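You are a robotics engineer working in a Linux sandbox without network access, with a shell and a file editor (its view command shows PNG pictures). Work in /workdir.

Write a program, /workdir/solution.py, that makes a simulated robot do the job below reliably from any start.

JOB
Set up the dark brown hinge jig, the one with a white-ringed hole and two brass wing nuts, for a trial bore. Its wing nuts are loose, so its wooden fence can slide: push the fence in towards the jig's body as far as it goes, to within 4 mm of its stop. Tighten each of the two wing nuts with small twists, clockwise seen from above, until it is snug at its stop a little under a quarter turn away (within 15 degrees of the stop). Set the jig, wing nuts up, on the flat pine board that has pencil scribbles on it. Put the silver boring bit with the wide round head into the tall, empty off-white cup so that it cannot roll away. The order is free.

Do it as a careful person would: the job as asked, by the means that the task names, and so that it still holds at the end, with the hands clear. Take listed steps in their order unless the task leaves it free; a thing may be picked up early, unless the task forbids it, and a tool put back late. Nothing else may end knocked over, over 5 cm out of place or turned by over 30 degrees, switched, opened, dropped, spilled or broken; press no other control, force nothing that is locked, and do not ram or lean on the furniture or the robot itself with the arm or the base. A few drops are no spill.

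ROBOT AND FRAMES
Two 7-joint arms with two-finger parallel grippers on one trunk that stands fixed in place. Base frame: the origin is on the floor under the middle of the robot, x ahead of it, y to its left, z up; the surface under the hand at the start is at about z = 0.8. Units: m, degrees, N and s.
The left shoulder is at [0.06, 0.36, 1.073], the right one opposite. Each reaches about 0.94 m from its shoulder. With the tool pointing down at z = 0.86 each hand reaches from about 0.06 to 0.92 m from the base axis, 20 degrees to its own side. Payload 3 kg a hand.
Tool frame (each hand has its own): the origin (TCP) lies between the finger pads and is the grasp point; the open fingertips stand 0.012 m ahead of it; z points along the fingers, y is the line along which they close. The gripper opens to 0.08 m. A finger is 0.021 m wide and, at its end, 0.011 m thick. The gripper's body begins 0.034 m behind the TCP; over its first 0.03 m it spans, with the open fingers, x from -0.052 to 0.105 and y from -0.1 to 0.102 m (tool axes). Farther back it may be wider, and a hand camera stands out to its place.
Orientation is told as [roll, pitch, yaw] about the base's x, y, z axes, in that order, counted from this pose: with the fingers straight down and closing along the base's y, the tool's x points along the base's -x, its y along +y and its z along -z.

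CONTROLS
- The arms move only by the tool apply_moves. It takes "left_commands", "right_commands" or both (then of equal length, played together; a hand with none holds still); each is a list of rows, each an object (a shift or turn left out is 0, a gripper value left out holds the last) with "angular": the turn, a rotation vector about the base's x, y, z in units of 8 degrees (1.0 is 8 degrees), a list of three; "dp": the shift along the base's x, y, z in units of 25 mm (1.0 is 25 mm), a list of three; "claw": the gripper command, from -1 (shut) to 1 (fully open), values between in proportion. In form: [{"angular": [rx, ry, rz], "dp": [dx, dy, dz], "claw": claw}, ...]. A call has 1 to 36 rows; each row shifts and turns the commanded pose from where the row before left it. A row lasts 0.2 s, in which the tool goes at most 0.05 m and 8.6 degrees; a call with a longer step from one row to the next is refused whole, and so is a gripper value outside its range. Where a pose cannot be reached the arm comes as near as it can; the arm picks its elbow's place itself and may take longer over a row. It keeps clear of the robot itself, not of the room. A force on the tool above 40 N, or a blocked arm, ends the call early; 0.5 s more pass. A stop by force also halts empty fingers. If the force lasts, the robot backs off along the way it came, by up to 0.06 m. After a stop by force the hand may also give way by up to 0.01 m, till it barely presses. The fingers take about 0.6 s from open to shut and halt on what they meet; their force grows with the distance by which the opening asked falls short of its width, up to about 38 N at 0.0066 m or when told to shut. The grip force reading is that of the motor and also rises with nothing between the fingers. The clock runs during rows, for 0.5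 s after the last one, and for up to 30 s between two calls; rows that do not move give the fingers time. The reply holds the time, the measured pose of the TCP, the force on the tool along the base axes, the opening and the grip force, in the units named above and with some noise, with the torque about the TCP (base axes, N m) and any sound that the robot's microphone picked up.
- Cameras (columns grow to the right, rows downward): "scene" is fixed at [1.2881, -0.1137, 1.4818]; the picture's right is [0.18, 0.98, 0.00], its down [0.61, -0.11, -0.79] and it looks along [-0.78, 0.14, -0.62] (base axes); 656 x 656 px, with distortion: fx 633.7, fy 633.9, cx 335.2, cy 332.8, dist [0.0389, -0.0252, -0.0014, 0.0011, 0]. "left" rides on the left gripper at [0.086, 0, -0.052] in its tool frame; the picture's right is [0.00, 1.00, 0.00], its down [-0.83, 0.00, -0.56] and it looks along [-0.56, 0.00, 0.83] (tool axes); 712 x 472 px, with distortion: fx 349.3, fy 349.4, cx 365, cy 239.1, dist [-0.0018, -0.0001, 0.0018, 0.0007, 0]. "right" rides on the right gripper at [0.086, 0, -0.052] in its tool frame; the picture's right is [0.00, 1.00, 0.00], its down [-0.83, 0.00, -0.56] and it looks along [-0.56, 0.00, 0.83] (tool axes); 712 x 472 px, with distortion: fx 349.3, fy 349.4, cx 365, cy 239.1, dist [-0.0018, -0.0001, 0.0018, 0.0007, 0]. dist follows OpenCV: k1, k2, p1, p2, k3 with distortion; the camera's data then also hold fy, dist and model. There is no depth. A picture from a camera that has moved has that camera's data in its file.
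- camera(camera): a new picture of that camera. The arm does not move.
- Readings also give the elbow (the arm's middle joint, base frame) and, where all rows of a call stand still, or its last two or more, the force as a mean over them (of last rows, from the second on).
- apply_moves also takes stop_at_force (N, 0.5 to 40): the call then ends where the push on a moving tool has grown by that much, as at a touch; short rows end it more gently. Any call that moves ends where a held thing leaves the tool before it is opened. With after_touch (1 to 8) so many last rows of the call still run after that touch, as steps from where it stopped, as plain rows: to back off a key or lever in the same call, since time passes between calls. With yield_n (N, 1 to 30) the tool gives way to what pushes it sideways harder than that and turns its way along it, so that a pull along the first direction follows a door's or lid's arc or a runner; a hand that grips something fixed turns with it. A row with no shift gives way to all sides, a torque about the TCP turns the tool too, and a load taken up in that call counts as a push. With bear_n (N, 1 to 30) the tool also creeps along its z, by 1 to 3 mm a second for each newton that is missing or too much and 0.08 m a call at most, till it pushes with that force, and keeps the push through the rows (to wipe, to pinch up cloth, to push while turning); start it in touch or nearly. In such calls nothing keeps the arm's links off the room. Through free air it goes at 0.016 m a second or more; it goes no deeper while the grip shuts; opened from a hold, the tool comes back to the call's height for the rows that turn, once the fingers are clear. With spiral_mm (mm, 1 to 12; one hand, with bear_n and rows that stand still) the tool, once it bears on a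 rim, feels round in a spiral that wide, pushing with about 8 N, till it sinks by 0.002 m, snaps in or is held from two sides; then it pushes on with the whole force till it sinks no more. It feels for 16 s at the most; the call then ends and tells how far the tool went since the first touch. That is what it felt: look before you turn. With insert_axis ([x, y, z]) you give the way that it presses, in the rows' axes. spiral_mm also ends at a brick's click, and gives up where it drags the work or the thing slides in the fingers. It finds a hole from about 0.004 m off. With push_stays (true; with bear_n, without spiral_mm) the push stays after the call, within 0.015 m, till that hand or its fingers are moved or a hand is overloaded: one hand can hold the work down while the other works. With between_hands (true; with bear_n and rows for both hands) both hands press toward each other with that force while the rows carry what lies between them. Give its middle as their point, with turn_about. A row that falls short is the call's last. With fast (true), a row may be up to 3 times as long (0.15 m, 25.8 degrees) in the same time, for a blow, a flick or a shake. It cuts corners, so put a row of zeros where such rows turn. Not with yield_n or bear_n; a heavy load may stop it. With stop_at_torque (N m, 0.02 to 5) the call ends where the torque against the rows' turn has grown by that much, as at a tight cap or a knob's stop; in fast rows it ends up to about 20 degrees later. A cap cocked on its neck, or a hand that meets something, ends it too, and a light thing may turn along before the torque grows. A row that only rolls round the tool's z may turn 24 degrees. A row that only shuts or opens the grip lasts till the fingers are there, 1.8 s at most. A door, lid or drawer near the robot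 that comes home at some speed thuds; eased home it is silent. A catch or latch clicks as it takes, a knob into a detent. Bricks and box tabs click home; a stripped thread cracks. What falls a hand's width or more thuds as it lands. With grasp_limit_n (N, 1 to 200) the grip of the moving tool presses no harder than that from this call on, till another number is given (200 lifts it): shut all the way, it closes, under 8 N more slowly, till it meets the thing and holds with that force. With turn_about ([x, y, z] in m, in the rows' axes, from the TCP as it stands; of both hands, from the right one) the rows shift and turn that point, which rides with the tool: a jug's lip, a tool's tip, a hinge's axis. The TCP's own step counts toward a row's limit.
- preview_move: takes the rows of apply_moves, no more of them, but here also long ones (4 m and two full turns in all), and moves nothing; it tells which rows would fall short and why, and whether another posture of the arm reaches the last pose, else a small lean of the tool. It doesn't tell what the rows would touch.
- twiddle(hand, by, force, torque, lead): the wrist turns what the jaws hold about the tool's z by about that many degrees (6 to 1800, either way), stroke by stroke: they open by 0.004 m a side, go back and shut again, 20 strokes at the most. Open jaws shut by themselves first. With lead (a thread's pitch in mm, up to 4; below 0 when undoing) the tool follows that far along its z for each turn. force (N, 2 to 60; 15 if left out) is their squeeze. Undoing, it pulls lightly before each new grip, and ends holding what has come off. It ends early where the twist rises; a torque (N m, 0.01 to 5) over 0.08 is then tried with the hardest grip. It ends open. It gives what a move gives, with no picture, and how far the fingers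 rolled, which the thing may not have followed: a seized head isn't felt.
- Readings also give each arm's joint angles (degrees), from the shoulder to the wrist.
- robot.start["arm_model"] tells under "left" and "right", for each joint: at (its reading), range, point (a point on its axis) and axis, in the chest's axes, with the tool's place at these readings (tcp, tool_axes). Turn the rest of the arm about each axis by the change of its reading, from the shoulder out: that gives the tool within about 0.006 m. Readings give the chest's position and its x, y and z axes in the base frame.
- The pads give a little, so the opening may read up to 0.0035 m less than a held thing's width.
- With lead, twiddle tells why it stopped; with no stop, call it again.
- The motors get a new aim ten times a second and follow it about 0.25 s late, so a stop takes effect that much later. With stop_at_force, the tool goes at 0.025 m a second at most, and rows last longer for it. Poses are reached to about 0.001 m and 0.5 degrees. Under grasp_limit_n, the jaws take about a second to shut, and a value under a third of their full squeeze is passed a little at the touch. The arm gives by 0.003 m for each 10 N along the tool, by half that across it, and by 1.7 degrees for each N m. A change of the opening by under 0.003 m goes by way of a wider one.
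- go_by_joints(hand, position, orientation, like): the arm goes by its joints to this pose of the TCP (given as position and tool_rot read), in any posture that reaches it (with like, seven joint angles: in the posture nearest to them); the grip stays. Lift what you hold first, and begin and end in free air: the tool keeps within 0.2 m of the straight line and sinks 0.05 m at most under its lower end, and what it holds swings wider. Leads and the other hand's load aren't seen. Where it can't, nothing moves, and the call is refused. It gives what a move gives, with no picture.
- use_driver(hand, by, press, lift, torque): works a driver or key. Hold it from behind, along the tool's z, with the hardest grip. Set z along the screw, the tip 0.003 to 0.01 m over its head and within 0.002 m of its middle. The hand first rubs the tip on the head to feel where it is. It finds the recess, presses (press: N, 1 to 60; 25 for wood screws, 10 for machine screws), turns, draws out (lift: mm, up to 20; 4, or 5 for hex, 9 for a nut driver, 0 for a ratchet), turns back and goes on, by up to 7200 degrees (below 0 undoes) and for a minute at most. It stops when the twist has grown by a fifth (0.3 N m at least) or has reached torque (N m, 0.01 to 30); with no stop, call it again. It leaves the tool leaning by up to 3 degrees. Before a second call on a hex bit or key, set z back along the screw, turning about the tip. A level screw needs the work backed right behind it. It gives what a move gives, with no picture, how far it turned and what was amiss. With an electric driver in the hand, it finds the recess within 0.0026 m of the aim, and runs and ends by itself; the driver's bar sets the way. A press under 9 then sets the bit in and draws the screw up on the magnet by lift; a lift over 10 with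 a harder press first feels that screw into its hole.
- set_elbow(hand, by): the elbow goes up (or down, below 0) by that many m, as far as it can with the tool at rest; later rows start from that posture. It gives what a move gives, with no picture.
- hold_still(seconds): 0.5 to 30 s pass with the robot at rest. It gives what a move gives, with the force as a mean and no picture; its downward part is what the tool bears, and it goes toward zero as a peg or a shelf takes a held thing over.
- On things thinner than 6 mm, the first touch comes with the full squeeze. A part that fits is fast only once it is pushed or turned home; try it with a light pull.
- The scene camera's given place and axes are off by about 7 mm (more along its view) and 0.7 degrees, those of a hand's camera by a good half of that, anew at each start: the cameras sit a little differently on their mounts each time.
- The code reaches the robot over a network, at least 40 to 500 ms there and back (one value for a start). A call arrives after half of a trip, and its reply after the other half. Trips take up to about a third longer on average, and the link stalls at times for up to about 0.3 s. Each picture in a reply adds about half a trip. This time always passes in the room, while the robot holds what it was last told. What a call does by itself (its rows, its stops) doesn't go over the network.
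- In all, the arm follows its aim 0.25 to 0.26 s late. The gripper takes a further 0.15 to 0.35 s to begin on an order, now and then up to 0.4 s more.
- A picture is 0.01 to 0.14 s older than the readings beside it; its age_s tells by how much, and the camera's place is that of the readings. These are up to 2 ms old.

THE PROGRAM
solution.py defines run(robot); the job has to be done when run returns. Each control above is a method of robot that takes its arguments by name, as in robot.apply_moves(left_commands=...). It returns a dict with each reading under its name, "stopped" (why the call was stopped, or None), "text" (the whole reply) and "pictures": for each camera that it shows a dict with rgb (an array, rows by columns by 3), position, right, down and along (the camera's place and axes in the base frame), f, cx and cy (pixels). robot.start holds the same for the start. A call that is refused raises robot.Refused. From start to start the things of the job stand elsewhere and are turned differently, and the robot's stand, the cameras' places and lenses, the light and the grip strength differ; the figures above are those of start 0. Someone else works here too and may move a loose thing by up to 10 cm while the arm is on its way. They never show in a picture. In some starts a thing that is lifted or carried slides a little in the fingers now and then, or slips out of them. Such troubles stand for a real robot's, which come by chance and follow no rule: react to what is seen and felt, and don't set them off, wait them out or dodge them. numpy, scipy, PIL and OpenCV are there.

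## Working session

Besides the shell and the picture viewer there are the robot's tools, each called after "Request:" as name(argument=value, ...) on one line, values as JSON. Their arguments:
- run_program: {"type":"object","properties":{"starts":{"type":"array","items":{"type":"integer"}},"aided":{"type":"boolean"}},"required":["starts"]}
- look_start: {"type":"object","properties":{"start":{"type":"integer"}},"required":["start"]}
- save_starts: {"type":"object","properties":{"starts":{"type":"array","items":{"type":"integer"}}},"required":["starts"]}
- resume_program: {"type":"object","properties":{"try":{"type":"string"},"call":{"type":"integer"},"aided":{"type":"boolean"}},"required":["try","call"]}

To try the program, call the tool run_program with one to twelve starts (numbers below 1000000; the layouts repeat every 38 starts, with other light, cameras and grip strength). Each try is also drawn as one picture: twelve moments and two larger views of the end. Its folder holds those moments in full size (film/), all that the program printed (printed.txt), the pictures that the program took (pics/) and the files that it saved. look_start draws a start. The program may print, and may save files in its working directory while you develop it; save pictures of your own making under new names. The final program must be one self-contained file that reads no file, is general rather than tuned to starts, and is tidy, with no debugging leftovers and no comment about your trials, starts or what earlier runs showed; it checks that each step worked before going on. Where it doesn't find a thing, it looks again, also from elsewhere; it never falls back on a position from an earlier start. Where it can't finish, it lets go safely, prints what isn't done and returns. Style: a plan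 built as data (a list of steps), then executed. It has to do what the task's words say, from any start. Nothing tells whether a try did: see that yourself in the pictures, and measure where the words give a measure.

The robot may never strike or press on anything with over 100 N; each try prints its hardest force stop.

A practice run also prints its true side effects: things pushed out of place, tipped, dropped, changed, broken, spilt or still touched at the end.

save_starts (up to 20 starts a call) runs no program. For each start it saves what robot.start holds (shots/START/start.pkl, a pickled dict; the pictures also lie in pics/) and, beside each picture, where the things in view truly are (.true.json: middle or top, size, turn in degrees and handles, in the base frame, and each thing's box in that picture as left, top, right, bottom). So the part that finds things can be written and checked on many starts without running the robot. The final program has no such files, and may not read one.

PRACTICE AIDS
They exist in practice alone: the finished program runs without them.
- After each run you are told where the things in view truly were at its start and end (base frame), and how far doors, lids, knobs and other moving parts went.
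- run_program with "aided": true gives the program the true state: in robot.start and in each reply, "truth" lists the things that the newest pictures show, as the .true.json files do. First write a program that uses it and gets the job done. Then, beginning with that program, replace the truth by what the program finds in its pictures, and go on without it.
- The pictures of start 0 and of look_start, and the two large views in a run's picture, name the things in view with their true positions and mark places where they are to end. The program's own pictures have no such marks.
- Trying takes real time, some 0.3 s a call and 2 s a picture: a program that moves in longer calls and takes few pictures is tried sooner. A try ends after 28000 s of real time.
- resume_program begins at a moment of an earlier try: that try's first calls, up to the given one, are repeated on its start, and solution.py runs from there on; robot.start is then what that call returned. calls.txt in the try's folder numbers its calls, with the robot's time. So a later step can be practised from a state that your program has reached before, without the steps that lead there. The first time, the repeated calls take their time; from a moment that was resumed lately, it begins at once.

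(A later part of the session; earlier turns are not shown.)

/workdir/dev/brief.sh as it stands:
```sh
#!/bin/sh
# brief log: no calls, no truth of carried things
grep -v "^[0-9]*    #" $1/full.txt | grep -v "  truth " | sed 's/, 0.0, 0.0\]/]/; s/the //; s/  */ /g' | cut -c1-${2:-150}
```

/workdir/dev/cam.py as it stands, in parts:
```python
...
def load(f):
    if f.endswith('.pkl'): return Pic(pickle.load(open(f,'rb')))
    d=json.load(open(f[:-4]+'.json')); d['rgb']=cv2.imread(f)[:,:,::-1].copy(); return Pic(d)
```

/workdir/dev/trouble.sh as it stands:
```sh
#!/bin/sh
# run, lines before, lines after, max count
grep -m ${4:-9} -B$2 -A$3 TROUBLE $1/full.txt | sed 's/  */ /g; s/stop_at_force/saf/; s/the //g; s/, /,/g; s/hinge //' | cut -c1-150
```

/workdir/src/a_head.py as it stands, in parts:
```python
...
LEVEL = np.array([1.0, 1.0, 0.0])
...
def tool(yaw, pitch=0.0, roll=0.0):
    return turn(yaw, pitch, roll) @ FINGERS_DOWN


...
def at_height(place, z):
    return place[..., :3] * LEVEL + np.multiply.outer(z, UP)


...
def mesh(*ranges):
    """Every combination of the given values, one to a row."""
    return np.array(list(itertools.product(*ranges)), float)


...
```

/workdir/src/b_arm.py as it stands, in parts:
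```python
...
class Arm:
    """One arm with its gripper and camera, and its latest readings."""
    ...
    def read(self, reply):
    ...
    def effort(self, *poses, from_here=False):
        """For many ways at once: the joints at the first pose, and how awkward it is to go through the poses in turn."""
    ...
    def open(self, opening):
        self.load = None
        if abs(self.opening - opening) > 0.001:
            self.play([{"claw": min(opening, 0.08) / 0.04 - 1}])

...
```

Request:
run_program(starts=[157,160,162,165,166,167], aided=true)

```text
start 157: the program ran to its end; ended at 1118 s after 557 calls; force stops 0; side effects: none; picture: runs/032_start157/film.png
truly, at the start (base frame, m): jig fence middle [0.721, 0.059, 0.813], slid to 0.02 (shut 0.0, open 0.02); jig right wing cam middle [0.764, 0.122, 0.833], turned to 80.0 degrees (shut 0.0, open 80.0); jig left wing cam middle [0.665, 0.11, 0.833], turned to 80.0 degrees (shut 0.0, open 80.0); hinge boring jig middle [0.712, 0.135, 0.812], turned 7.0 degrees; pencil-marked pine board middle [0.487, 0.004, 0.809], turned -173.0 degrees; hinge cup bit middle [0.49, -0.362, 0.818], turned 32.0 degrees; mixing cup middle [0.288, 0.265, 0.845], turned -124.0 degrees; left long clamp screw handle middle [0.651, -0.218, 0.852], turned to 0.0 degrees (shut -3888.0, open 216.0); left long clamp clutch tab middle [0.689, -0.183, 0.853], turned to -0.0 degrees (shut 0.0, open 9.0); left long clamp sliding jaw middle [0.703, -0.166, 0.853], slid to 0.8765 (shut 0.068, open 1.0); steel nail middle [0.565, 0.21, 0.846], slid to 0.0 (shut -0.012, open 0.02); left long clamp swivel pad middle [0.758, -0.224, 0.852], slid to 0.0 (shut -0.027, open 0.002); copper nail middle [0.565,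 0.34, 0.846], slid to 0.0 (shut -0.012, open 0.02); sander switch middle [0.705, 0.309, 0.857], slid to 0.0 (shut 0.0, open 0.016); pine block with nails middle [0.565, 0.27, 0.819], turned -90.0 degrees; cordless palm sander middle [0.74, 0.316, 0.855], turned -90.0 degrees
truly, at the end (base frame, m): jig fence middle [0.492, -0.049, 0.832], slid to 0.0 (shut 0.0, open 0.02); jig right wing cam middle [0.545, -0.015, 0.852], turned to 6.1 degrees (shut 0.0, open 80.0); jig left wing cam middle [0.445, -0.008, 0.852], turned to 2.4 degrees (shut 0.0, open 80.0); hinge boring jig middle [0.497, 0.007, 0.831], turned -4.0 degrees; pencil-marked pine board middle [0.487, 0.004, 0.809], turned -173.0 degrees; hinge cup bit middle [0.49, -0.362, 0.818], turned 32.0 degrees; mixing cup middle [0.288, 0.263, 0.845], turned -123.0 degrees; battery pack middle [0.524, -0.856, 0.826], turned -90.0 degrees; pine scrap middle [0.59, -0.73, 0.809], turned -20.0 degrees
truly, parts that move: jig fence slides from 0 (shut) to 20 (open) mm: 20 at the start, -0 to 20 on the way, 0 at the end; jig right wing cam turns from 0 (shut) to 80 (open) degrees: 80 at the start, 6.1 to 80 on the way, 6.1 at the end; jig left wing cam turns from 0 (shut) to 80 (open) degrees: 80 at the start, 2.4 to 80 on the way, 2.4 at the end; left long clamp screw handle turns from -3888 (shut) to 216 (open) degrees: 0 at the start, 0 to 0 on the way, 0 at the end; left long clamp clutch tab turns from 0 (shut) to 9 (open) degrees: -0 at the start, -0 to -0 on the way, -0 at the end; left long clamp sliding jaw slides from 68 (shut) to 1000 (open) mm: 876.5 at the start, 876.5 to 876.5 on the way, 876.5 at the end; steel nail slides from -12 (shut) to 20 (open) mm: 0 at the start, 0 to 0 on the way, 0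 at the end; left long clamp swivel pad slides from -27 (shut) to 2 (open) mm: 0 at the start, 0 to 0 on the way, 0 at the end
Setback: the right hand was stopped on its way.
Setback: the right hand was stopped on its way.
Setback: the fingers are 0 mm apart, so they do not hold the bit's shank.
Setback: the right hand was stopped on its way.
Setback: the right hand was stopped on its way.
Setback: the right hand was stopped on its way.
Setback: the right hand was stopped on its way.
Setback: no hand reaches a view of it.
Setback: the right hand was stopped on its way.
Setback: the fingers are 0 mm apart, so they do not hold the bit's shank.
Setback: no hand reaches a view of it.
Setback: the right hand was stopped on its way.
Not done: the boring bit is in the cup.
1118 real 1111 cpu 320

start 160: the program ran to its end; ended at 901 s after 437 calls; force stops 0; side effects: none; picture: runs/032_start160/film.png
truly, at the start (base frame, m): jig fence middle [0.781, 0.124, 0.813], slid to 0.02 (shut 0.0, open 0.02); jig right wing cam middle [0.741, 0.189, 0.833], turned to 80.0 degrees (shut 0.0, open 80.0); jig left wing cam middle [0.711, 0.093, 0.833], turned to 80.0 degrees (shut 0.0, open 80.0); hinge boring jig middle [0.708, 0.147, 0.812], turned 73.0 degrees; pencil-marked pine board middle [0.358, 0.019, 0.809], turned 117.0 degrees; hinge cup bit middle [0.297, -0.343, 0.818], turned -122.0 degrees; mixing cup middle [0.506, 0.23, 0.845], turned 81.0 degrees; steel nail middle [0.615, 0.36, 0.846], slid to 0.0 (shut -0.012, open 0.02); left long clamp screw handle middle [0.701, -0.068, 0.852], turned to 0.0 degrees (shut -3888.0, open 216.0); pine block with nails middle [0.615, 0.42, 0.819], turned -90.0 degrees; left long clamp clutch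 tab middle [0.739, -0.033, 0.853], turned to -0.0 degrees (shut 0.0, open 9.0); copper nail middle [0.615, 0.49, 0.846], slid to 0.0 (shut -0.012, open 0.02); left long clamp sliding jaw middle [0.754, -0.016, 0.853], slid to 0.8765 (shut 0.068, open 1.0); sander switch middle [0.755, 0.459, 0.857], slid to 0.0 (shut 0.0, open 0.016); left long clamp swivel pad middle [0.808, -0.074, 0.852], slid to 0.0 (shut -0.027, open 0.002); cordless palm sander middle [0.79, 0.467, 0.855], turned -90.0 degrees
truly, at the end (base frame, m): jig fence middle [0.409, 0.038, 0.832], slid to 0.0 (shut 0.0, open 0.02); jig right wing cam middle [0.356, 0.072, 0.852], turned to 1.7 degrees (shut 0.0, open 80.0); jig left wing cam middle [0.392, -0.022, 0.852], turned to 1.4 degrees (shut 0.0, open 80.0); hinge boring jig middle [0.356, 0.018, 0.831], turned 111.0 degrees; pencil-marked pine board middle [0.358, 0.02, 0.809], turned 117.0 degrees; hinge cup bit middle [0.419, -0.139, 0.81], turned 43.0 degrees; mixing cup middle [0.506, 0.23, 0.845], turned 81.0 degrees; battery pack middle [0.575, -0.706, 0.826], turned -90.0 degrees; brass screw middle [0.605, -0.89, 0.85], turned to 0.0 degrees (shut -1800.0, open 2520.0)
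truly, parts that move: jig fence slides from 0 (shut) to 20 (open) mm: 20 at the start, -0 to 20 on the way, 0 at the end; jig right wing cam turns from 0 (shut) to 80 (open) degrees: 80 at the start, 1.7 to 80 on the way, 1.7 at the end; jig left wing cam turns from 0 (shut) to 80 (open) degrees: 80 at the start, 1.4 to 80 on the way, 1.4 at the end; steel nail slides from -12 (shut) to 20 (open) mm: 0 at the start, 0 to 0 on the way, 0 at the end; left long clamp screw handle turns from -3888 (shut) to 216 (open) degrees: 0 at the start, 0 to 0 on the way, -0 at the end; left long clamp clutch tab turns from 0 (shut) to 9 (open) degrees: -0 at the start, -0 to -0 on the way, -0 at the end; copper nail slides from -12 (shut) to 20 (open) mm: 0 at the start, 0 to 0 on the way, 0 at the end; left long clamp sliding jaw slides from 68 (shut) to 1000 (open) mm: 876.5 at the start, 876.5 to 876.5 on the way, 876.5 at the end
Setback: the left hand was stopped on its way.
Setback: the boring bit slipped out of the right hand.
Setback: the right hand was stopped on its way.
Setback: the boring bit is no longer where it was seen.
Setback: the boring bit is no longer where it was seen.
Setback: the boring bit is no longer where it was seen.
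Setback: the boring bit is no longer where it was seen.
Setback: the boring bit is no longer where it was seen.
Setback: the boring bit is no longer where it was seen.
Setback: the boring bit is no longer where it was seen.
Setback: the boring bit is no longer where it was seen.
Setback: the boring bit is no longer where it was seen.
Setback: the boring bit is no longer where it was seen.
Not done: the boring bit is in the cup.
901 real 963 cpu 305

start 162: the program ran to its end; ended at 510 s after 244 calls; force stops 0; side effects: none; picture: runs/032_start162/film.png
truly, at the start (base frame, m): jig fence middle [0.925, 0.184, 0.813], slid to 0.02 (shut 0.0, open 0.02); jig right wing cam middle [0.958, 0.252, 0.833], turned to 80.0 degrees (shut 0.0, open 80.0); jig left wing cam middle [0.862, 0.225, 0.833], turned to 80.0 degrees (shut 0.0, open 80.0); hinge boring jig middle [0.905, 0.257, 0.812], turned 16.0 degrees; pencil-marked pine board middle [0.394, 0.153, 0.809], turned -158.0 degrees; hinge cup bit middle [0.389, -0.039, 0.818], turned -177.0 degrees; mixing cup middle [0.444, 0.329, 0.845], turned 39.0 degrees; steel nail middle [0.565, 0.41, 0.846], slid to 0.0 (shut -0.012, open 0.02); left long clamp screw handle middle [0.651, -0.018, 0.852], turned to 0.0 degrees (shut -3888.0, open 216.0); pine block with nails middle [0.565, 0.47, 0.819], turned -90.0 degrees; copper nail middle [0.565, 0.54, 0.846], slid to 0.0 (shut -0.012, open 0.02); sander switch middle [0.705, 0.509, 0.857], slid to 0.0 (shut 0.0, open 0.016); left long clamp clutch tab middle [0.689, 0.017, 0.853], turned to -0.0 degrees (shut 0.0, open 9.0); left long clamp sliding jaw middle [0.704, 0.034, 0.853], slid to 0.8765 (shut 0.068, open 1.0); cordless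 palm sander middle [0.74, 0.517, 0.855], turned -90.0 degrees; left long clamp swivel pad middle [0.758, -0.024, 0.852], slid to 0.0 (shut -0.027, open 0.002)
truly, at the end (base frame, m): jig fence middle [0.41, 0.105, 0.832], slid to 0.0 (shut 0.0, open 0.02); jig right wing cam middle [0.453, 0.15, 0.852], turned to 7.2 degrees (shut 0.0, open 80.0); jig left wing cam middle [0.354, 0.133, 0.852], turned to 3.1 degrees (shut 0.0, open 80.0); hinge boring jig middle [0.401, 0.16, 0.831], turned 9.0 degrees; pencil-marked pine board middle [0.394, 0.153, 0.809], turned -158.0 degrees; hinge cup bit middle [0.441, 0.326, 0.844], turned -119.0 degrees; mixing cup middle [0.444, 0.329, 0.845], turned 39.0 degrees; battery pack middle [0.525, -0.656, 0.826], turned -90.0 degrees; brass screw middle [0.555, -0.84, 0.85], turned to 0.0 degrees (shut -1800.0, open 2520.0); pine scrap middle [0.56, 0.7, 0.809], turned -120.0 degrees; copper nail middle [0.565, 0.54, 0.846], slid to 0.0 (shut -0.012, open 0.02); driver trigger middle [0.625, -0.672, 0.826], slid to -0.0 (shut 0.0, open 0.008); cordless driver middle [0.618, -0.66, 0.826], turned -90.0 degrees; pine block with screws middle [0.555, -0.9, 0.819], turned -90.0 degrees
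truly, parts that move: jig fence slides from 0 (shut) to 20 (open) mm: 20 at the start, -0 to 20 on the way, 0 at the end; jig right wing cam turns from 0 (shut) to 80 (open) degrees: 80 at the start, 7.2 to 80 on the way, 7.2 at the end; jig left wing cam turns from 0 (shut) to 80 (open) degrees: 80 at the start, 3.1 to 80 on the way, 3.1 at the end; steel nail slides from -12 (shut) to 20 (open) mm: 0 at the start, 0 to 0 on the way, 0 at the end; left long clamp screw handle turns from -3888 (shut) to 216 (open) degrees: 0 at the start, 0 to 0 on the way, 0 at the end; copper nail slides from -12 (shut) to 20 (open) mm: 0 at the start, 0 to 0 on the way, 0 at the end; sander switch slides from 0 (shut) to 16 (open) mm: 0 at the start, 0 to 0 on the way, 0 at the end; left long clamp clutch tab turns from 0 (shut) to 9 (open) degrees: -0 at the start, -0 to -0 on the way, -0 at the end
Done: the boring bit is in the cup; the jig is on the board with its fence in; the first wing nut is snug; the second wing nut is snug.
510 real 583 cpu 134

start 165: the program ran to its end; ended at 617 s after 262 calls; force stops 0; side effects: none; picture: runs/032_start165/film.png
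truly, at the start (base frame, m): jig fence middle [0.856, 0.299, 0.813], slid to 0.02 (shut 0.0, open 0.02); jig right wing cam middle [0.868, 0.224, 0.833], turned to 80.0 degrees (shut 0.0, open 80.0); jig left wing cam middle [0.932, 0.301, 0.833], turned to 80.0 degrees (shut 0.0, open 80.0); hinge boring jig middle [0.915, 0.25, 0.812], turned -130.0 degrees; pencil-marked pine board middle [0.487, 0.012, 0.809], turned -9.0 degrees; hinge cup bit middle [0.426, -0.357, 0.818], turned 89.0 degrees; mixing cup middle [0.414, 0.222, 0.845], turned 6.0 degrees; left long clamp clutch tab middle [0.689, -0.083, 0.853], turned to -0.0 degrees (shut 0.0, open 9.0); left long clamp sliding jaw middle [0.704, -0.066, 0.853], slid to 0.8765 (shut 0.068, open 1.0); left long clamp screw handle middle [0.651, -0.118, 0.852], turned to 0.0 degrees (shut -3888.0, open 216.0); left long clamp swivel pad middle [0.758, -0.124, 0.852], slid to 0.0 (shut -0.027, open 0.002); corner block middle [0.834, -0.134, 0.838], turned -90.0 degrees; steel nail middle [0.565, 0.31, 0.846], slid to 0.0 (shut -0.012, open 0.02); copper nail middle [0.565, 0.44, 0.846], slid to 0.0 (shut -0.012, open 0.02); pine block with nails middle [0.565, 0.37, 0.819], turned -90.0 degrees; sander switch middle [0.705, 0.409, 0.857], slid to 0.0 (shut 0.0, open 0.016)
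truly, at the end (base frame, m): jig fence middle [0.471, 0.064, 0.832], slid to -0.0 (shut 0.0, open 0.02); jig right wing cam middle [0.414, 0.041, 0.852], turned to 1.1 degrees (shut 0.0, open 80.0); jig left wing cam middle [0.51, 0.016, 0.852], turned to 1.9 degrees (shut 0.0, open 80.0); hinge boring jig middle [0.457, 0.01, 0.831], turned 166.0 degrees; pencil-marked pine board middle [0.487, 0.012, 0.809], turned -9.0 degrees; hinge cup bit middle [0.411, 0.218, 0.844], turned -114.0 degrees; mixing cup middle [0.414, 0.222, 0.845], turned 6.0 degrees; battery pack middle [0.525, -0.756, 0.826], turned -90.0 degrees; pine scrap middle [0.56, 0.6, 0.809], turned -120.0 degrees; pine scrap middle [0.59, -0.63, 0.809], turned -20.0 degrees; driver trigger middle [0.625, -0.772, 0.826], slid to -0.0 (shut 0.0, open 0.008); brass screw middle [0.555, -0.94, 0.85], turned to 0.0 degrees (shut -1800.0, open 2520.0); cordless driver middle [0.618, -0.76, 0.826], turned -90.0 degrees
truly, parts that move: jig fence slides from 0 (shut) to 20 (open) mm: 20 at the start, -0 to 20 on the way, -0 at the end; jig right wing cam turns from 0 (shut) to 80 (open) degrees: 80 at the start, 1.1 to 80 on the way, 1.1 at the end; jig left wing cam turns from 0 (shut) to 80 (open) degrees: 80 at the start, 1.9 to 80 on the way, 1.9 at the end; left long clamp clutch tab turns from 0 (shut) to 9 (open) degrees: -0 at the start, -0 to -0 on the way, -0 at the end; left long clamp sliding jaw slides from 68 (shut) to 1000 (open) mm: 876.5 at the start, 876.5 to 876.5 on the way, 876.5 at the end; left long clamp screw handle turns from -3888 (shut) to 216 (open) degrees: 0 at the start, 0 to 0 on the way, 0 at the end; left long clamp swivel pad slides from -27 (shut) to 2 (open) mm: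 0 at the start, 0 to 0 on the way, 0 at the end; steel nail slides from -12 (shut) to 20 (open) mm: 0 at the start, 0 to 0 on the way, 0 at the end
Done: the boring bit is in the cup; the jig is on the board with its fence in; the first wing nut is snug; the second wing nut is snug.
617 real 688 cpu 152

start 166: the program ran to its end; ended at 622 s after 251 calls; force stops 0; side effects: none; picture: runs/032_start166/film.png
truly, at the start (base frame, m): jig fence middle [0.875, 0.171, 0.813], slid to 0.02 (shut 0.0, open 0.02); jig right wing cam middle [0.812, 0.129, 0.833], turned to 80.0 degrees (shut 0.0, open 80.0); jig left wing cam middle [0.908, 0.103, 0.833], turned to 80.0 degrees (shut 0.0, open 80.0); hinge boring jig middle [0.855, 0.098, 0.812], turned 165.0 degrees; pencil-marked pine board middle [0.404, 0.03, 0.809], turned -82.0 degrees; hinge cup bit middle [0.466, -0.373, 0.818], turned 139.0 degrees; mixing cup middle [0.321, 0.299, 0.845], turned 176.0 degrees; steel nail middle [0.615, 0.21, 0.846], slid to 0.0 (shut -0.012, open 0.02); copper nail middle [0.615, 0.34, 0.846], slid to 0.0 (shut -0.012, open 0.02); pine block with nails middle [0.615, 0.27, 0.819], turned -90.0 degrees; left long clamp screw handle middle [0.701, -0.218, 0.852], turned to 0.0 degrees (shut -3888.0, open 216.0); left long clamp clutch tab middle [0.739, -0.183, 0.853], turned to -0.0 degrees (shut 0.0, open 9.0); left long clamp sliding jaw middle [0.753, -0.166, 0.853], slid to 0.8765 (shut 0.068, open 1.0); sander switch middle [0.755, 0.309, 0.857], slid to 0.0 (shut 0.0, open 0.016); left long clamp swivel pad middle [0.808, -0.224, 0.852], slid to 0.0 (shut -0.027, open 0.002); pine scrap middle [0.61, 0.5, 0.809], turned -120.0 degrees
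truly, at the end (base frame, m): jig fence middle [0.36, 0.028, 0.832], slid to -0.0 (shut 0.0, open 0.02); jig right wing cam middle [0.396, -0.023, 0.852], turned to 5.2 degrees (shut 0.0, open 80.0); jig left wing cam middle [0.398, 0.077, 0.852], turned to 1.8 degrees (shut 0.0, open 80.0); hinge boring jig middle [0.416, 0.027, 0.831], turned -91.0 degrees; pencil-marked pine board middle [0.404, 0.03, 0.809], turned -82.0 degrees; hinge cup bit middle [0.317, 0.295, 0.844], turned -143.0 degrees; mixing cup middle [0.321, 0.299, 0.845], turned 176.0 degrees; battery pack middle [0.574, -0.856, 0.826], turned -90.0 degrees
truly, parts that move: jig fence slides from 0 (shut) to 20 (open) mm: 20 at the start, -0 to 20 on the way, -0 at the end; jig right wing cam turns from 0 (shut) to 80 (open) degrees: 80 at the start, 5.2 to 80 on the way, 5.2 at the end; jig left wing cam turns from 0 (shut) to 80 (open) degrees: 80 at the start, 1.8 to 80 on the way, 1.8 at the end; steel nail slides from -12 (shut) to 20 (open) mm: 0 at the start, 0 to 0 on the way, 0 at the end; copper nail slides from -12 (shut) to 20 (open) mm: 0 at the start, 0 to 0 on the way, 0 at the end; left long clamp screw handle turns from -3888 (shut) to 216 (open) degrees: 0 at the start, 0 to 0 on the way, 0 at the end; left long clamp clutch tab turns from 0 (shut) to 9 (open) degrees: -0 at the start, -0 to -0 on the way, -0 at the end; left long clamp sliding jaw slides from 68 (shut) to 1000 (open) mm: 876.5 at the start, 876.5 to 876.5 on the way, 876.5 at the end
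Done: the boring bit is in the cup; the jig is on the board with its fence in; the first wing nut is snug; the second wing nut is snug.
622 real 632 cpu 133

start 167: the program ran to its end; ended at 433 s after 193 calls; force stops 0; side effects: none; picture: runs/032_start167/film.png
truly, at the start (base frame, m): jig fence middle [0.875, 0.204, 0.813], slid to 0.02 (shut 0.0, open 0.02); jig right wing cam middle [0.845, 0.134, 0.833], turned to 80.0 degrees (shut 0.0, open 80.0); jig left wing cam middle [0.94, 0.164, 0.833], turned to 80.0 degrees (shut 0.0, open 80.0); hinge boring jig middle [0.898, 0.131, 0.812], turned -163.0 degrees; pencil-marked pine board middle [0.456, -0.005, 0.809], turned -168.0 degrees; hinge cup bit middle [0.292, -0.161, 0.818], turned 74.0 degrees; mixing cup middle [0.315, 0.399, 0.845], turned -147.0 degrees; left long clamp screw handle middle [0.651, -0.118, 0.852], turned to 0.0 degrees (shut -3888.0, open 216.0); left long clamp clutch tab middle [0.689, -0.083, 0.853], turned to -0.0 degrees (shut 0.0, open 9.0); left long clamp sliding jaw middle [0.704, -0.066, 0.853], slid to 0.8765 (shut 0.068, open 1.0); left long clamp swivel pad middle [0.758, -0.124, 0.852], slid to 0.0 (shut -0.027, open 0.002); steel nail middle [0.565, 0.31, 0.846], slid to 0.0 (shut -0.012, open 0.02); copper nail middle [0.565, 0.44, 0.846], slid to 0.0 (shut -0.012, open 0.02); pine block with nails middle [0.565, 0.37, 0.819], turned -90.0 degrees; corner block middle [0.834, -0.134, 0.838], turned -90.0 degrees; sander switch middle [0.705, 0.409, 0.857], slid to 0.0 (shut 0.0, open 0.016)
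truly, at the end (base frame, m): jig fence middle [0.451, 0.052, 0.832], slid to 0.0 (shut 0.0, open 0.02); jig right wing cam middle [0.403, 0.012, 0.852], turned to 3.7 degrees (shut 0.0, open 80.0); jig left wing cam middle [0.503, 0.017, 0.852], turned to 1.9 degrees (shut 0.0, open 80.0); hinge boring jig middle [0.454, -0.005, 0.831], turned -177.0 degrees; pencil-marked pine board middle [0.456, -0.005, 0.809], turned -168.0 degrees; hinge cup bit middle [0.292, -0.161, 0.818], turned 74.0 degrees; mixing cup middle [0.315, 0.399, 0.845], turned -147.0 degrees; battery pack middle [0.524, -0.756, 0.826], turned -90.0 degrees; pine scrap middle [0.56, 0.6, 0.809], turned -120.0 degrees; pine scrap middle [0.59, -0.63, 0.809], turned -20.0 degrees; driver trigger middle [0.624, -0.772, 0.826], slid to -0.0 (shut 0.0, open 0.008); brass screw middle [0.555, -0.94, 0.85], turned to 0.0 degrees (shut -1800.0, open 2520.0); cordless driver middle [0.618, -0.76, 0.826], turned -90.0 degrees
truly, parts that move: jig fence slides from 0 (shut) to 20 (open) mm: 20 at the start, -0 to 20 on the way, 0 at the end; jig right wing cam turns from 0 (shut) to 80 (open) degrees: 80 at the start, 3.7 to 80 on the way, 3.7 at the end; jig left wing cam turns from 0 (shut) to 80 (open) degrees: 80 at the start, 1.9 to 80 on the way, 1.9 at the end; left long clamp screw handle turns from -3888 (shut) to 216 (open) degrees: 0 at the start, 0 to 0 on the way, 0 at the end; left long clamp clutch tab turns from 0 (shut) to 9 (open) degrees: -0 at the start, -0 to -0 on the way, -0 at the end; left long clamp sliding jaw slides from 68 (shut) to 1000 (open) mm: 876.5 at the start, 876.5 to 876.5 on the way, 876.5 at the end; left long clamp swivel pad slides from -27 (shut) to 2 (open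) mm: 0 at the start, 0 to 0 on the way, 0 at the end; steel nail slides from -12 (shut) to 20 (open) mm: 0 at the start, 0 to 0 on the way, 0 at the end
Setback: no hand reaches the boring bit.
Setback: no hand reaches the boring bit.
Setback: no hand reaches the boring bit.
Setback: no hand reaches the boring bit.
Setback: no hand reaches the boring bit.
Setback: no hand reaches the boring bit.
Setback: no hand reaches the boring bit.
Setback: no hand reaches the boring bit.
Setback: no hand reaches the boring bit.
Setback: no hand reaches the boring bit.
Setback: no hand reaches the boring bit.
Setback: no hand reaches the boring bit.
Not done: the boring bit is in the cup.
433 real 518 cpu 127
```

```bash
cd /workdir; sh dev/brief.sh runs/032_start157 130 | head -32; sh dev/trouble.sh runs/032_start157 4 0 3
```

```text
65 see tall cup 0.69 [0.288, 0.264, 0.8, -10.242] clutter 0.123 err [ 0.2 -0.7 -0. ] 0.0
65 ACTION pick_up_bit
90 see boring bit 0.25 [0.275, 0.27, 0.837, -13.163, -94.629, 0.0] err [-191.2 646.2 21. ] -45.2
90 choose boring bit [1, 6] of (2, 12) 4.54 first inf
119 TROUBLE right hand was stopped on its way
123 ACTION pick_up_bit
140 see boring bit 0.27 [0.27, 0.267, 0.814, -1.76, -90.0, 0.0] err [-196.3 643.4 -2. ] -33.8
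140 choose boring bit [1, 4] of (2, 12) 9.08 first inf
167 TROUBLE right hand was stopped on its way
171 ACTION pick_up_bit
185 see boring bit 0.29 [0.297, 0.256, 0.85, -18.351, -98.091, 0.0] err [-169.5 632.6 33.8] -50.4
185 choose boring bit [1, 5] of (2, 12) 1.14 first inf
214 TROUBLE fingers are 0 mm apart, so they do not hold the bit's shank
218 ACTION pick_up_bit
233 see boring bit 0.26 [0.28, 0.274, 0.819, -18.274, -99.376, 0.0] err [-187. 651. 3.1] -50.3
233 choose boring bit [1, 6] of (2, 12) 6.04 first inf
264 TROUBLE right hand was stopped on its way
268 ACTION pick_up_bit
282 see boring bit 0.21 [0.273, 0.257, 0.814, -7.607, -90.0, 0.0] err [-193.8 633.7 -2. ] -39.6
282 choose boring bit [1, 4] of (2, 12) 6.28 first inf
309 TROUBLE right hand was stopped on its way
313 ACTION pick_up_bit
326 see boring bit 
401 see boring bit 0.28 [0.299, 0.271, 0.816, 5.093, -127.11, 0.0] err [-1.674e+02 6.478e+02 -4.000e-01] -26.9
401 choose boring bit [1, 5] of (2, 12) 17.44 first inf
426 TROUBLE right hand was stopped on its way
452 see hinge jig 0.72 [0.713, 0.134, 0.8, 6.761] gap 0.0200 wings [81.0, 79.0] true [0.02, 80.0, 80.0] err [ 0.9 -0.6 -0. ] -0.2
452 ACTION slide_jig_clear
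472 see scribbled board 0.77 [0.487, 0.004, 0.8, 7.233] err [ 0.2 -0.5 -0. ] 0.2
472 choose hinge jig [148] of (169,) 1.06 first 1.08
472 choose hinge jig [0, 0, 8] of (2, 2, 96) 0.09 first 2.74
489 glance hinge jig 0.61 moved 0.6 err [ 0.9 -0. -0. ] -0.4
112 #60 go_by r 0 [0.2708,0.2714,1.0383] [0.0,0.0,179.9] F [-0.1,0.4,-0.1] o 0.0318 
113 #61 apply r 3 [0.2707,0.2698,0.9881] [0.0,0.0,180.0] F [0.7,-1.1,-0.1] o 0.0318 
116 #62 apply r 11 {'saf': 6} [0.2712,0.2705,0.9335] [0.0,0.1,180.0] F [-0.2,0.3,0.1] o 0.0318 
119 #63 apply r 8 {'saf': 6} [0.2717,0.2719,0.9023] [0.0,0.0,180.0] F [0.2,0.5,1.0] o 0.0318 stopped in row 8 (right hand): force on tool changed by a
119 TROUBLE right hand was stopped on its way
--
161 #79 go_by r 0 [0.2697,0.2675,1.015] [0.1,0.1,119.9] F [-0.8,0.7,-0.8] o 0.0318 
162 #80 apply r 3 [0.2712,0.2674,0.9661] [0.0,-0.2,119.9] F [-0.7,-0.5,0.2] o 0.0318 
166 #81 apply r 11 {'saf': 6} [0.2706,0.2671,0.9108] [0.0,-0.2,120.0] F [-0.2,0.6,0.6] o 0.0318 
167 #82 apply r 8 {'saf': 6} [0.2708,0.2674,0.9025] [0.0,-0.2,119.9] F [0.4,-0.3,0.6] o 0.0318 stopped in row 4 (right hand): force on tool changed by
167 TROUBLE right hand was stopped on its way
--
208 #99 apply r 3 [0.2895,0.2588,1.0013] [0.0,0.0,150.0] F [0.2,-0.1,0.4] o 0.0318 
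211 #100 apply r 11 {'saf': 6} [0.2893,0.2586,0.9451] [0.0,0.1,150.0] F [-0.3,0.0,0.1] o 0.0318 
213 #101 apply r 8 {'saf': 6} [0.2895,0.2589,0.9097] [0.0,0.0,150.0] F [0.2,0.8,0.4] o 0.0318 
214 #102 apply r 1 [0.2895,0.2589,0.9097] [0.0,0.0,150.0] F [-0.3,-0.2,0.6] o 0.0003 
214 TROUBLE fingers are 0 mm apart,so they do not hold bit's shank
```

```bash
cd /workdir; sh dev/brief.sh runs/032_start160 130 | head -40; sh dev/trouble.sh runs/032_start160 6 0 3; sh dev/brief.sh runs/032_start167 130 | head -7
```

```text
64 see tall cup 0.64 [0.507, 0.23, 0.8, -5.179] clutter 0.069 err [ 0.7 0.4 -0. ] 0.0
64 ACTION pick_up_bit
92 see boring bit 0.34 [0.312, -0.319, 0.816, 237.305, 9.0, 0.0] err [ 0.6 1. -0. ] -0.7
92 choose boring bit [0, 4] of (2, 24) 2.65 first 3.98
117 glance boring bit 0.21 moved 2.0 err [-0.3 -0.8 -0. ] -0.1
124 ACTION hand_over_bit
124 choose a place to hand bit over [14] of (78,) 0.67 first 2.47
152 TROUBLE left hand was stopped on its way
152 choose a bare spot [5] of (300,) 0.31 first 0.45
154 TROUBLE boring bit slipped out of the right hand
157 ACTION pick_up_bit
173 see boring bit 0.31 [0.398, -0.158, 0.819, 51.899, 6.336, 0.0] err [-0.8 -0.3 24.9] 8.9
190 see boring bit 0.29 [0.397, -0.156, 0.816, 53.106, 9.0, 0.0] err [-1.5 1.6 22. ] 10.1
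190 choose boring bit [1, 0] of (2, 24) 1.54 first 1.99
210 glance boring bit 0.16 moved 1.5 err [-2.7 2.7 22. ] 14.1
215 TROUBLE right hand was stopped on its way
220 ACTION pick_up_bit
231 see boring bit 0.29 [0.398, -0.156, 0.816, 52.869, 9.0, 0.0] err [-1.4 1.7 22. ] 9.9
231 choose boring bit [1, 5] of (2, 24) 1.69 first 1.99
250 glance boring bit 0.13 moved 12.5 err [-6.3 13.1 22. ] 5.7
250 TROUBLE boring bit is no longer where it was seen
255 ACTION pick_up_bit
265 see boring bit 0.32 [0.397, -0.156, 0.816, 52.831, 9.0, 0.0] err [-1.9 1.3 22. ] 9.8
265 choose boring bit [1, 5] of (2, 24) 1.67 first 2.00
286 glance boring bit 0.12 moved 12.7 err [-6.1 13.2 22. ] 5.7
286 TROUBLE boring bit is no longer where it was seen
291 ACTION pick_up_bit
301 see boring bit 0.32 [0.397, -0.156, 0.816, 52.624, 9.0, 0.0] err [-1.8 1.4 22. ] 9.6
301 choose boring bit [1, 5] of (2, 24) 1.67 first 1.99
322 glance boring bit 0.12 moved 12.6 err [-5.2 13.6 22. ] 6.2
322 TROUBLE boring bit is no longer where it was seen
327 ACTION pick_up_bit
337 see boring bit 0.31 [0.397, -0.157, 0.816, 52.985, 9.0, 0.0] err [-1.7 1.2 22. ] 10.0
337 choose boring bit [1, 5] of (2, 24) 1.67 first 2.01
360 glance boring bit 0.12 moved 12.3 err [-5.2 13. 22. ] 6.3
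360 TROUBLE boring bit is no longer where it was seen
388 see hinge jig 0.71 [0.708, 0.147, 0.8, 72.721] gap 0.0200 wings [79.0, 80.0] true [0.02, 80.0, 80.0] err [ 0.4 -0.1 -0. ] -0.3
388 ACTION slide_jig_clear
410 see scribbled board 0.80 [0.358, 0.021, 0.8, 116.704] err [ 0.7 -0.3 -0. ] -0.3
410 choose hinge jig [71] of (169,) 1.08 first 2.70
148 #76 apply l 1 [0.4,-0.2003,0.9393] [-0.2,-69.6,-89.9] F [0.7,-0.2,0.7] o 0.0448 
150 #77 apply l 4 [0.4001,-0.1259,0.9674] [-0.2,-69.6,-89.8] F [0.3,0.3,-0.3] o 0.0448 
151 truth cup bit [0.401,-0.209,0.946] -87.0 -> [0.409,-0.18,0.839] 77.0 148
151 #78 apply r 4 [0.3995,-0.2852,1.0223] [41.8,0.0,0.1] F [-0.5,0.8,-0.1] o 0.0102 
152 truth cup bit [0.409,-0.18,0.839] 77.0 -> [0.419,-0.139,0.81] 43.0 110
152 #79 go_by l 0 [0.4088,-0.1181,0.9713] [-2.0,-69.2,-88.1] F [1.3,0.3,-0.5] o 0.0448 stopped (right hand): held thing left tool; commanded pose 
152 TROUBLE left hand was stopped on its way
152 choose a bare spot [5] of (300,) 0.31 first 0.45
154 #80 apply r 1 {'saf': 14} [0.4001,-0.286,1.0222] [41.8,0.0,0.1] F [-0.7,0.5,0.4] o 0.0 
154 TROUBLE boring bit slipped out of right hand
--
206 #102 apply r 1 [0.4681,-0.1511,1.0104] [18.2,9.9,89.9] F [0.4,-0.8,0.5] o 0.0318 
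208 #103 go_by r 0 [0.4077,-0.1426,0.9542] [0.0,0.1,53.2] F [-0.2,-0.3,0.0] o 0.0318 
209 #104 apply r 3 [0.4082,-0.1422,0.9035] [0.0,0.2,53.2] F [0.1,-0.4,0.8] o 0.0318 
210 glance boring bit 0.16 moved 1.5 err [-2.7 2.7 22. ] 14.1
213 #107 apply r 11 {'saf': 6} [0.4079,-0.1424,0.8482] [0.0,0.1,53.2] F [0.5,0.7,0.2] o 0.0318 
215 #108 apply r 8 {'saf': 6} [0.4083,-0.1424,0.8309] [0.1,0.1,53.2] F [-0.5,-0.7,1.1] o 0.0318 stopped in row 6 (right hand): force on tool changed b
215 TROUBLE right hand was stopped on its way
68 see tall cup 0.62 [0.316, 0.4, 0.8, -6.572] clutter 0.095 err [ 1.1 0.9 -0. ] 0.0
68 ACTION pick_up_bit
94 see boring bit 0.28 [0.285, -0.186, 0.816, 73.317, 9.0, 0.0] err [ 0.4 1.1 -0. ] -0.7
94 TROUBLE no hand reaches boring bit
94 ACTION pick_up_bit
94 TROUBLE no hand reaches boring bit
94 ACTION pick_up_bit
```

```bash
cd /workdir; python3 - <<'EOF'
import pickle,glob
L=pickle.load(open('runs/032_start160/log.pkl','rb'))['log']
fs=sorted(glob.glob('runs/032_start160/pics/*.png'))[3:]
fs.sort(key=lambda f:int(f.split('/')[-1].split('_')[0]))
for l,f in list(zip(L,fs))[22:30]: print(l['call'],f[-14:],l.get('tag'))
print(L[26]['truth']['hinge cup bit']); print(L[0]['truth'].get('hinge cup bit'))
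sel=[fs[i] for i in (22,23,24,25,29)]
import cv2,numpy as np
ims=[cv2.imread(f) for f in sel]+[cv2.imread(sorted(glob.glob('runs/032_start157/pics/*.png'),key=lambda f:int(f.split('/')[-1].split('_')[0]))[3+16])]
cv2.imwrite('/tmp/a.png',cv2.resize(np.vstack([np.hstack(ims[i:i+2]) for i in (0,2,4)]),None,fx=.85,fy=.85,interpolation=cv2.INTER_AREA))
EOF
```

```text
95 /117_right.png the boring bit
98 /120_right.png the boring bit
101 /123_right.png the boring bit
106 /129_right.png glance the boring bit
114 /138_right.png the boring bit
117 /141_right.png the boring bit
120 /145_right.png the boring bit
125 /151_right.png glance the boring bit
{'name': 'hinge cup bit', 'centre': [0.419, -0.139, 0.81], 'size': [0.088, 0.035, 0.037], 'yaw': 43.0, 'tilt': 110, 'foot_top_z': [0.778, 0.841]}
{'name': 'hinge cup bit', 'centre': [0.297, -0.343, 0.818], 'size': [0.088, 0.035, 0.037], 'yaw': -122.0, 'tilt': 0, 'foot_top_z': [0.8, 0.837]}
```

View /tmp/a.png

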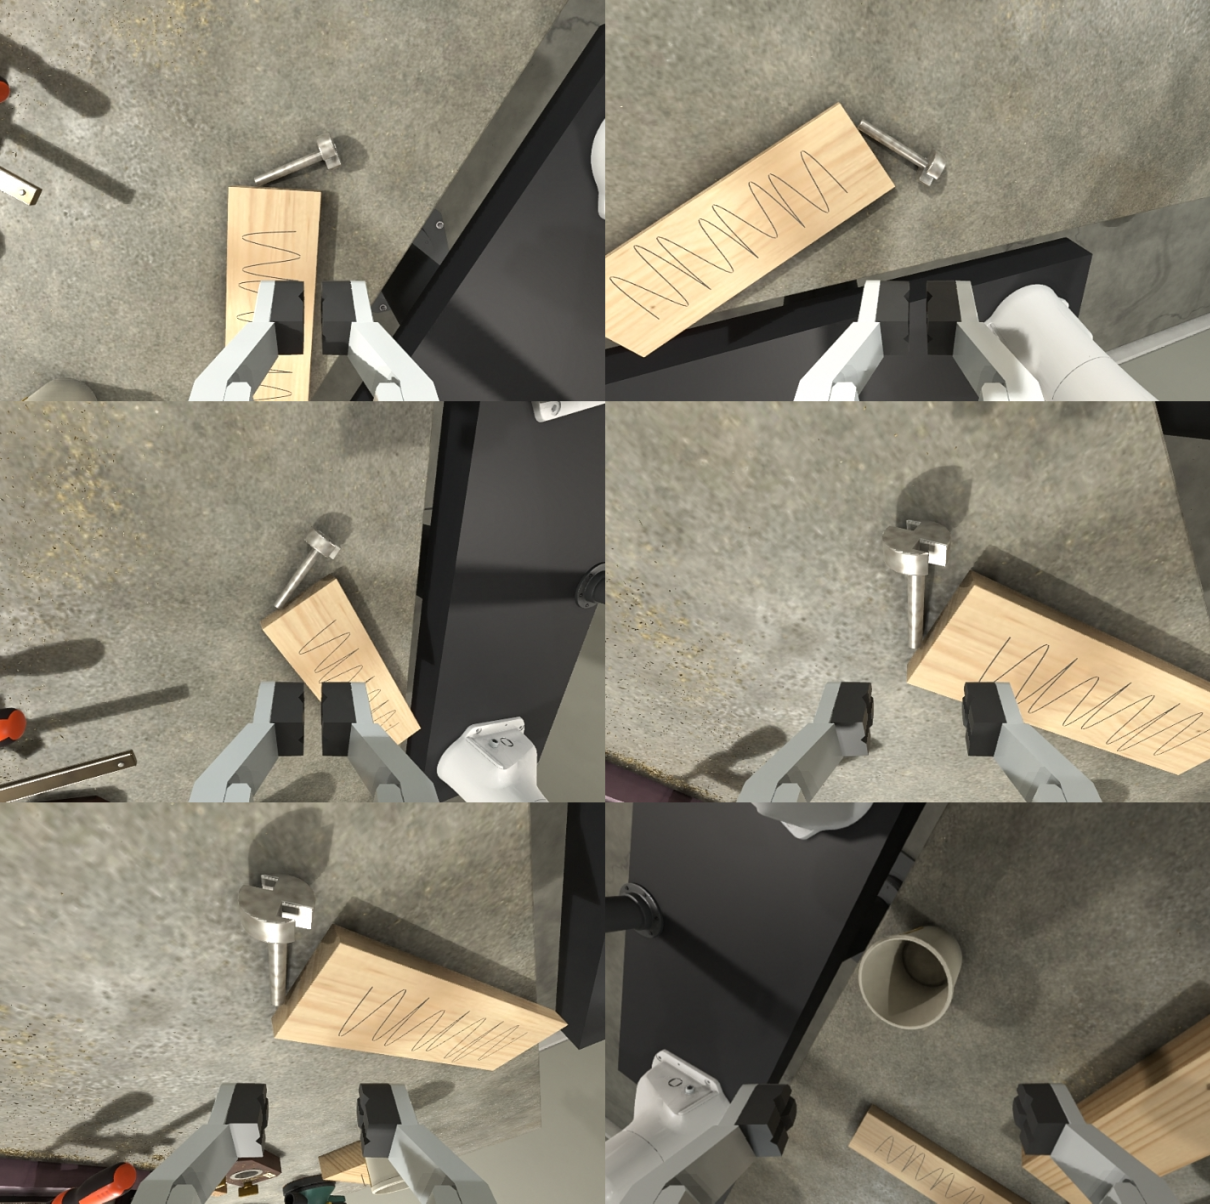

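```bash
cd /workdir; cat > /tmp/q.py <<'EOF'
import pickle,glob,numpy as np
exec(''.join(open(f).read() for f in sorted(glob.glob('src/[a-h]_*.py'))))
class R: start=pickle.load(open('shots/0/start.pkl','rb'))
arms=[Arm(R,'left'),Arm(R,'right')]
for leans in ((0,),(0,-8,8,-15,15)):
  print(leans)
  ang=mesh(range(0,360,30),leans); rots=tool(*ang.T)
  for x in np.arange(.2,.5,.03):
    row=''
    for y in np.arange(.15,.7,.04):
        cup=np.array([x,y,.8]); off=-0.045*rots[:,:,2]*LEVEL
        c=[(a.effort((at_height(cup,1.03)+off,rots),(at_height(cup,.87)+off,rots))[1]+.04*np.abs(ang[:,1])).min() for a in arms]
        row+=' %s%3.1f'%('LR'[np.argmin(c)],min(min(c),9.9)) if np.isfinite(min(c)) else '  -- '
    print('%.2f'%x,row)
print('    ',''.join(' %4.2f'%y for y in np.arange(.15,.7,.04)))
EOF
python3 /tmp/q.py
```

```text
(0,)
0.20  R0.1 R0.1 R2.1 R2.6 R5.2 R5.0 R6.0  --   --   --   --  L5.8 L1.6 L0.4
0.23  R0.1 R0.1 R0.1 R0.3 R3.4 R2.4 R3.3  --   --   --   --  L3.7 L0.6 L0.3
0.26  R0.1 R0.1 R0.1 R0.1 R1.0 R0.2 R0.5  --   --   --  L4.8 L1.9 L0.4 L0.1
0.29  R0.1 R0.1 R0.1 R0.1 R0.1 R0.2 R0.6  --   --  L5.0 L2.3 L0.5 L0.3 L0.1
0.32  R0.1 R0.1 R0.1 R0.1 R0.1 R0.1  --  L5.8 L4.1 L2.1 L0.6 L0.3 L0.1 L0.1
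0.35  R0.1 R0.1 R0.1 R0.1 R0.1 R0.2 L3.1 L2.3 L0.7 L0.5 L0.3 L0.1 L0.1 L0.1
0.38  L0.0 R0.1 R0.1 R0.1 R0.1 R0.2 L0.6 L0.5 L0.4 L0.3 L0.1 L0.1 L0.1 L0.1
0.41  L0.0 L0.0 R0.1 R0.1 R0.1 L0.3 L0.3 L0.2 L0.1 L0.0 L0.1 L0.1 L0.1 L0.1
0.44  L0.0 L0.0 L0.0 L0.0 L0.0 L0.0 L0.0 L0.0 L0.0 L0.0 L0.0 L0.1 L0.1 L0.1
0.47  L0.0 L0.0 L0.0 L0.0 L0.0 L0.0 L0.0 L0.0 L0.0 L0.0 L0.0 L0.1 L0.1 L0.1
(0, -8, 8, -15, 15)
0.20  R0.1 R0.1 R0.7 R1.0 R3.6 R3.5 R4.5 R5.2 R7.9 L6.5 L2.8 L1.1 L0.7 L0.4
0.23  R0.1 R0.1 R0.1 R0.3 R1.7 R0.8 R2.2 R3.9 L6.7 L3.8 L1.3 L0.9 L0.6 L0.3
0.26  R0.1 R0.1 R0.1 R0.1 R0.5 R0.2 R0.5 R3.0 L4.2 L1.3 L1.1 L0.7 L0.4 L0.1
0.29  R0.1 R0.1 R0.1 R0.1 R0.1 R0.2 R0.5 R0.8 L1.2 L1.1 L0.8 L0.5 L0.3 L0.1
0.32  R0.1 R0.1 R0.1 R0.1 R0.1 R0.1 R0.5 R1.0 L1.0 L0.7 L0.5 L0.3 L0.1 L0.1
0.35  R0.1 R0.1 R0.1 R0.1 R0.1 R0.2 R0.5 R0.7 L0.6 L0.5 L0.3 L0.1 L0.1 L0.1
0.38  L0.0 R0.1 R0.1 R0.1 R0.1 R0.2 R0.5 L0.5 L0.4 L0.3 L0.1 L0.1 L0.1 L0.1
0.41  L0.0 L0.0 R0.1 R0.1 R0.1 L0.3 L0.3 L0.2 L0.1 L0.0 L0.1 L0.1 L0.1 L0.1
0.44  L0.0 L0.0 L0.0 L0.0 L0.0 L0.0 L0.0 L0.0 L0.0 L0.0 L0.0 L0.1 L0.1 L0.1
0.47  L0.0 L0.0 L0.0 L0.0 L0.0 L0.0 L0.0 L0.0 L0.0 L0.0 L0.0 L0.1 L0.1 L0.1
      0.15 0.19 0.23 0.27 0.31 0.35 0.39 0.43 0.47 0.51 0.55 0.59 0.63 0.67
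```

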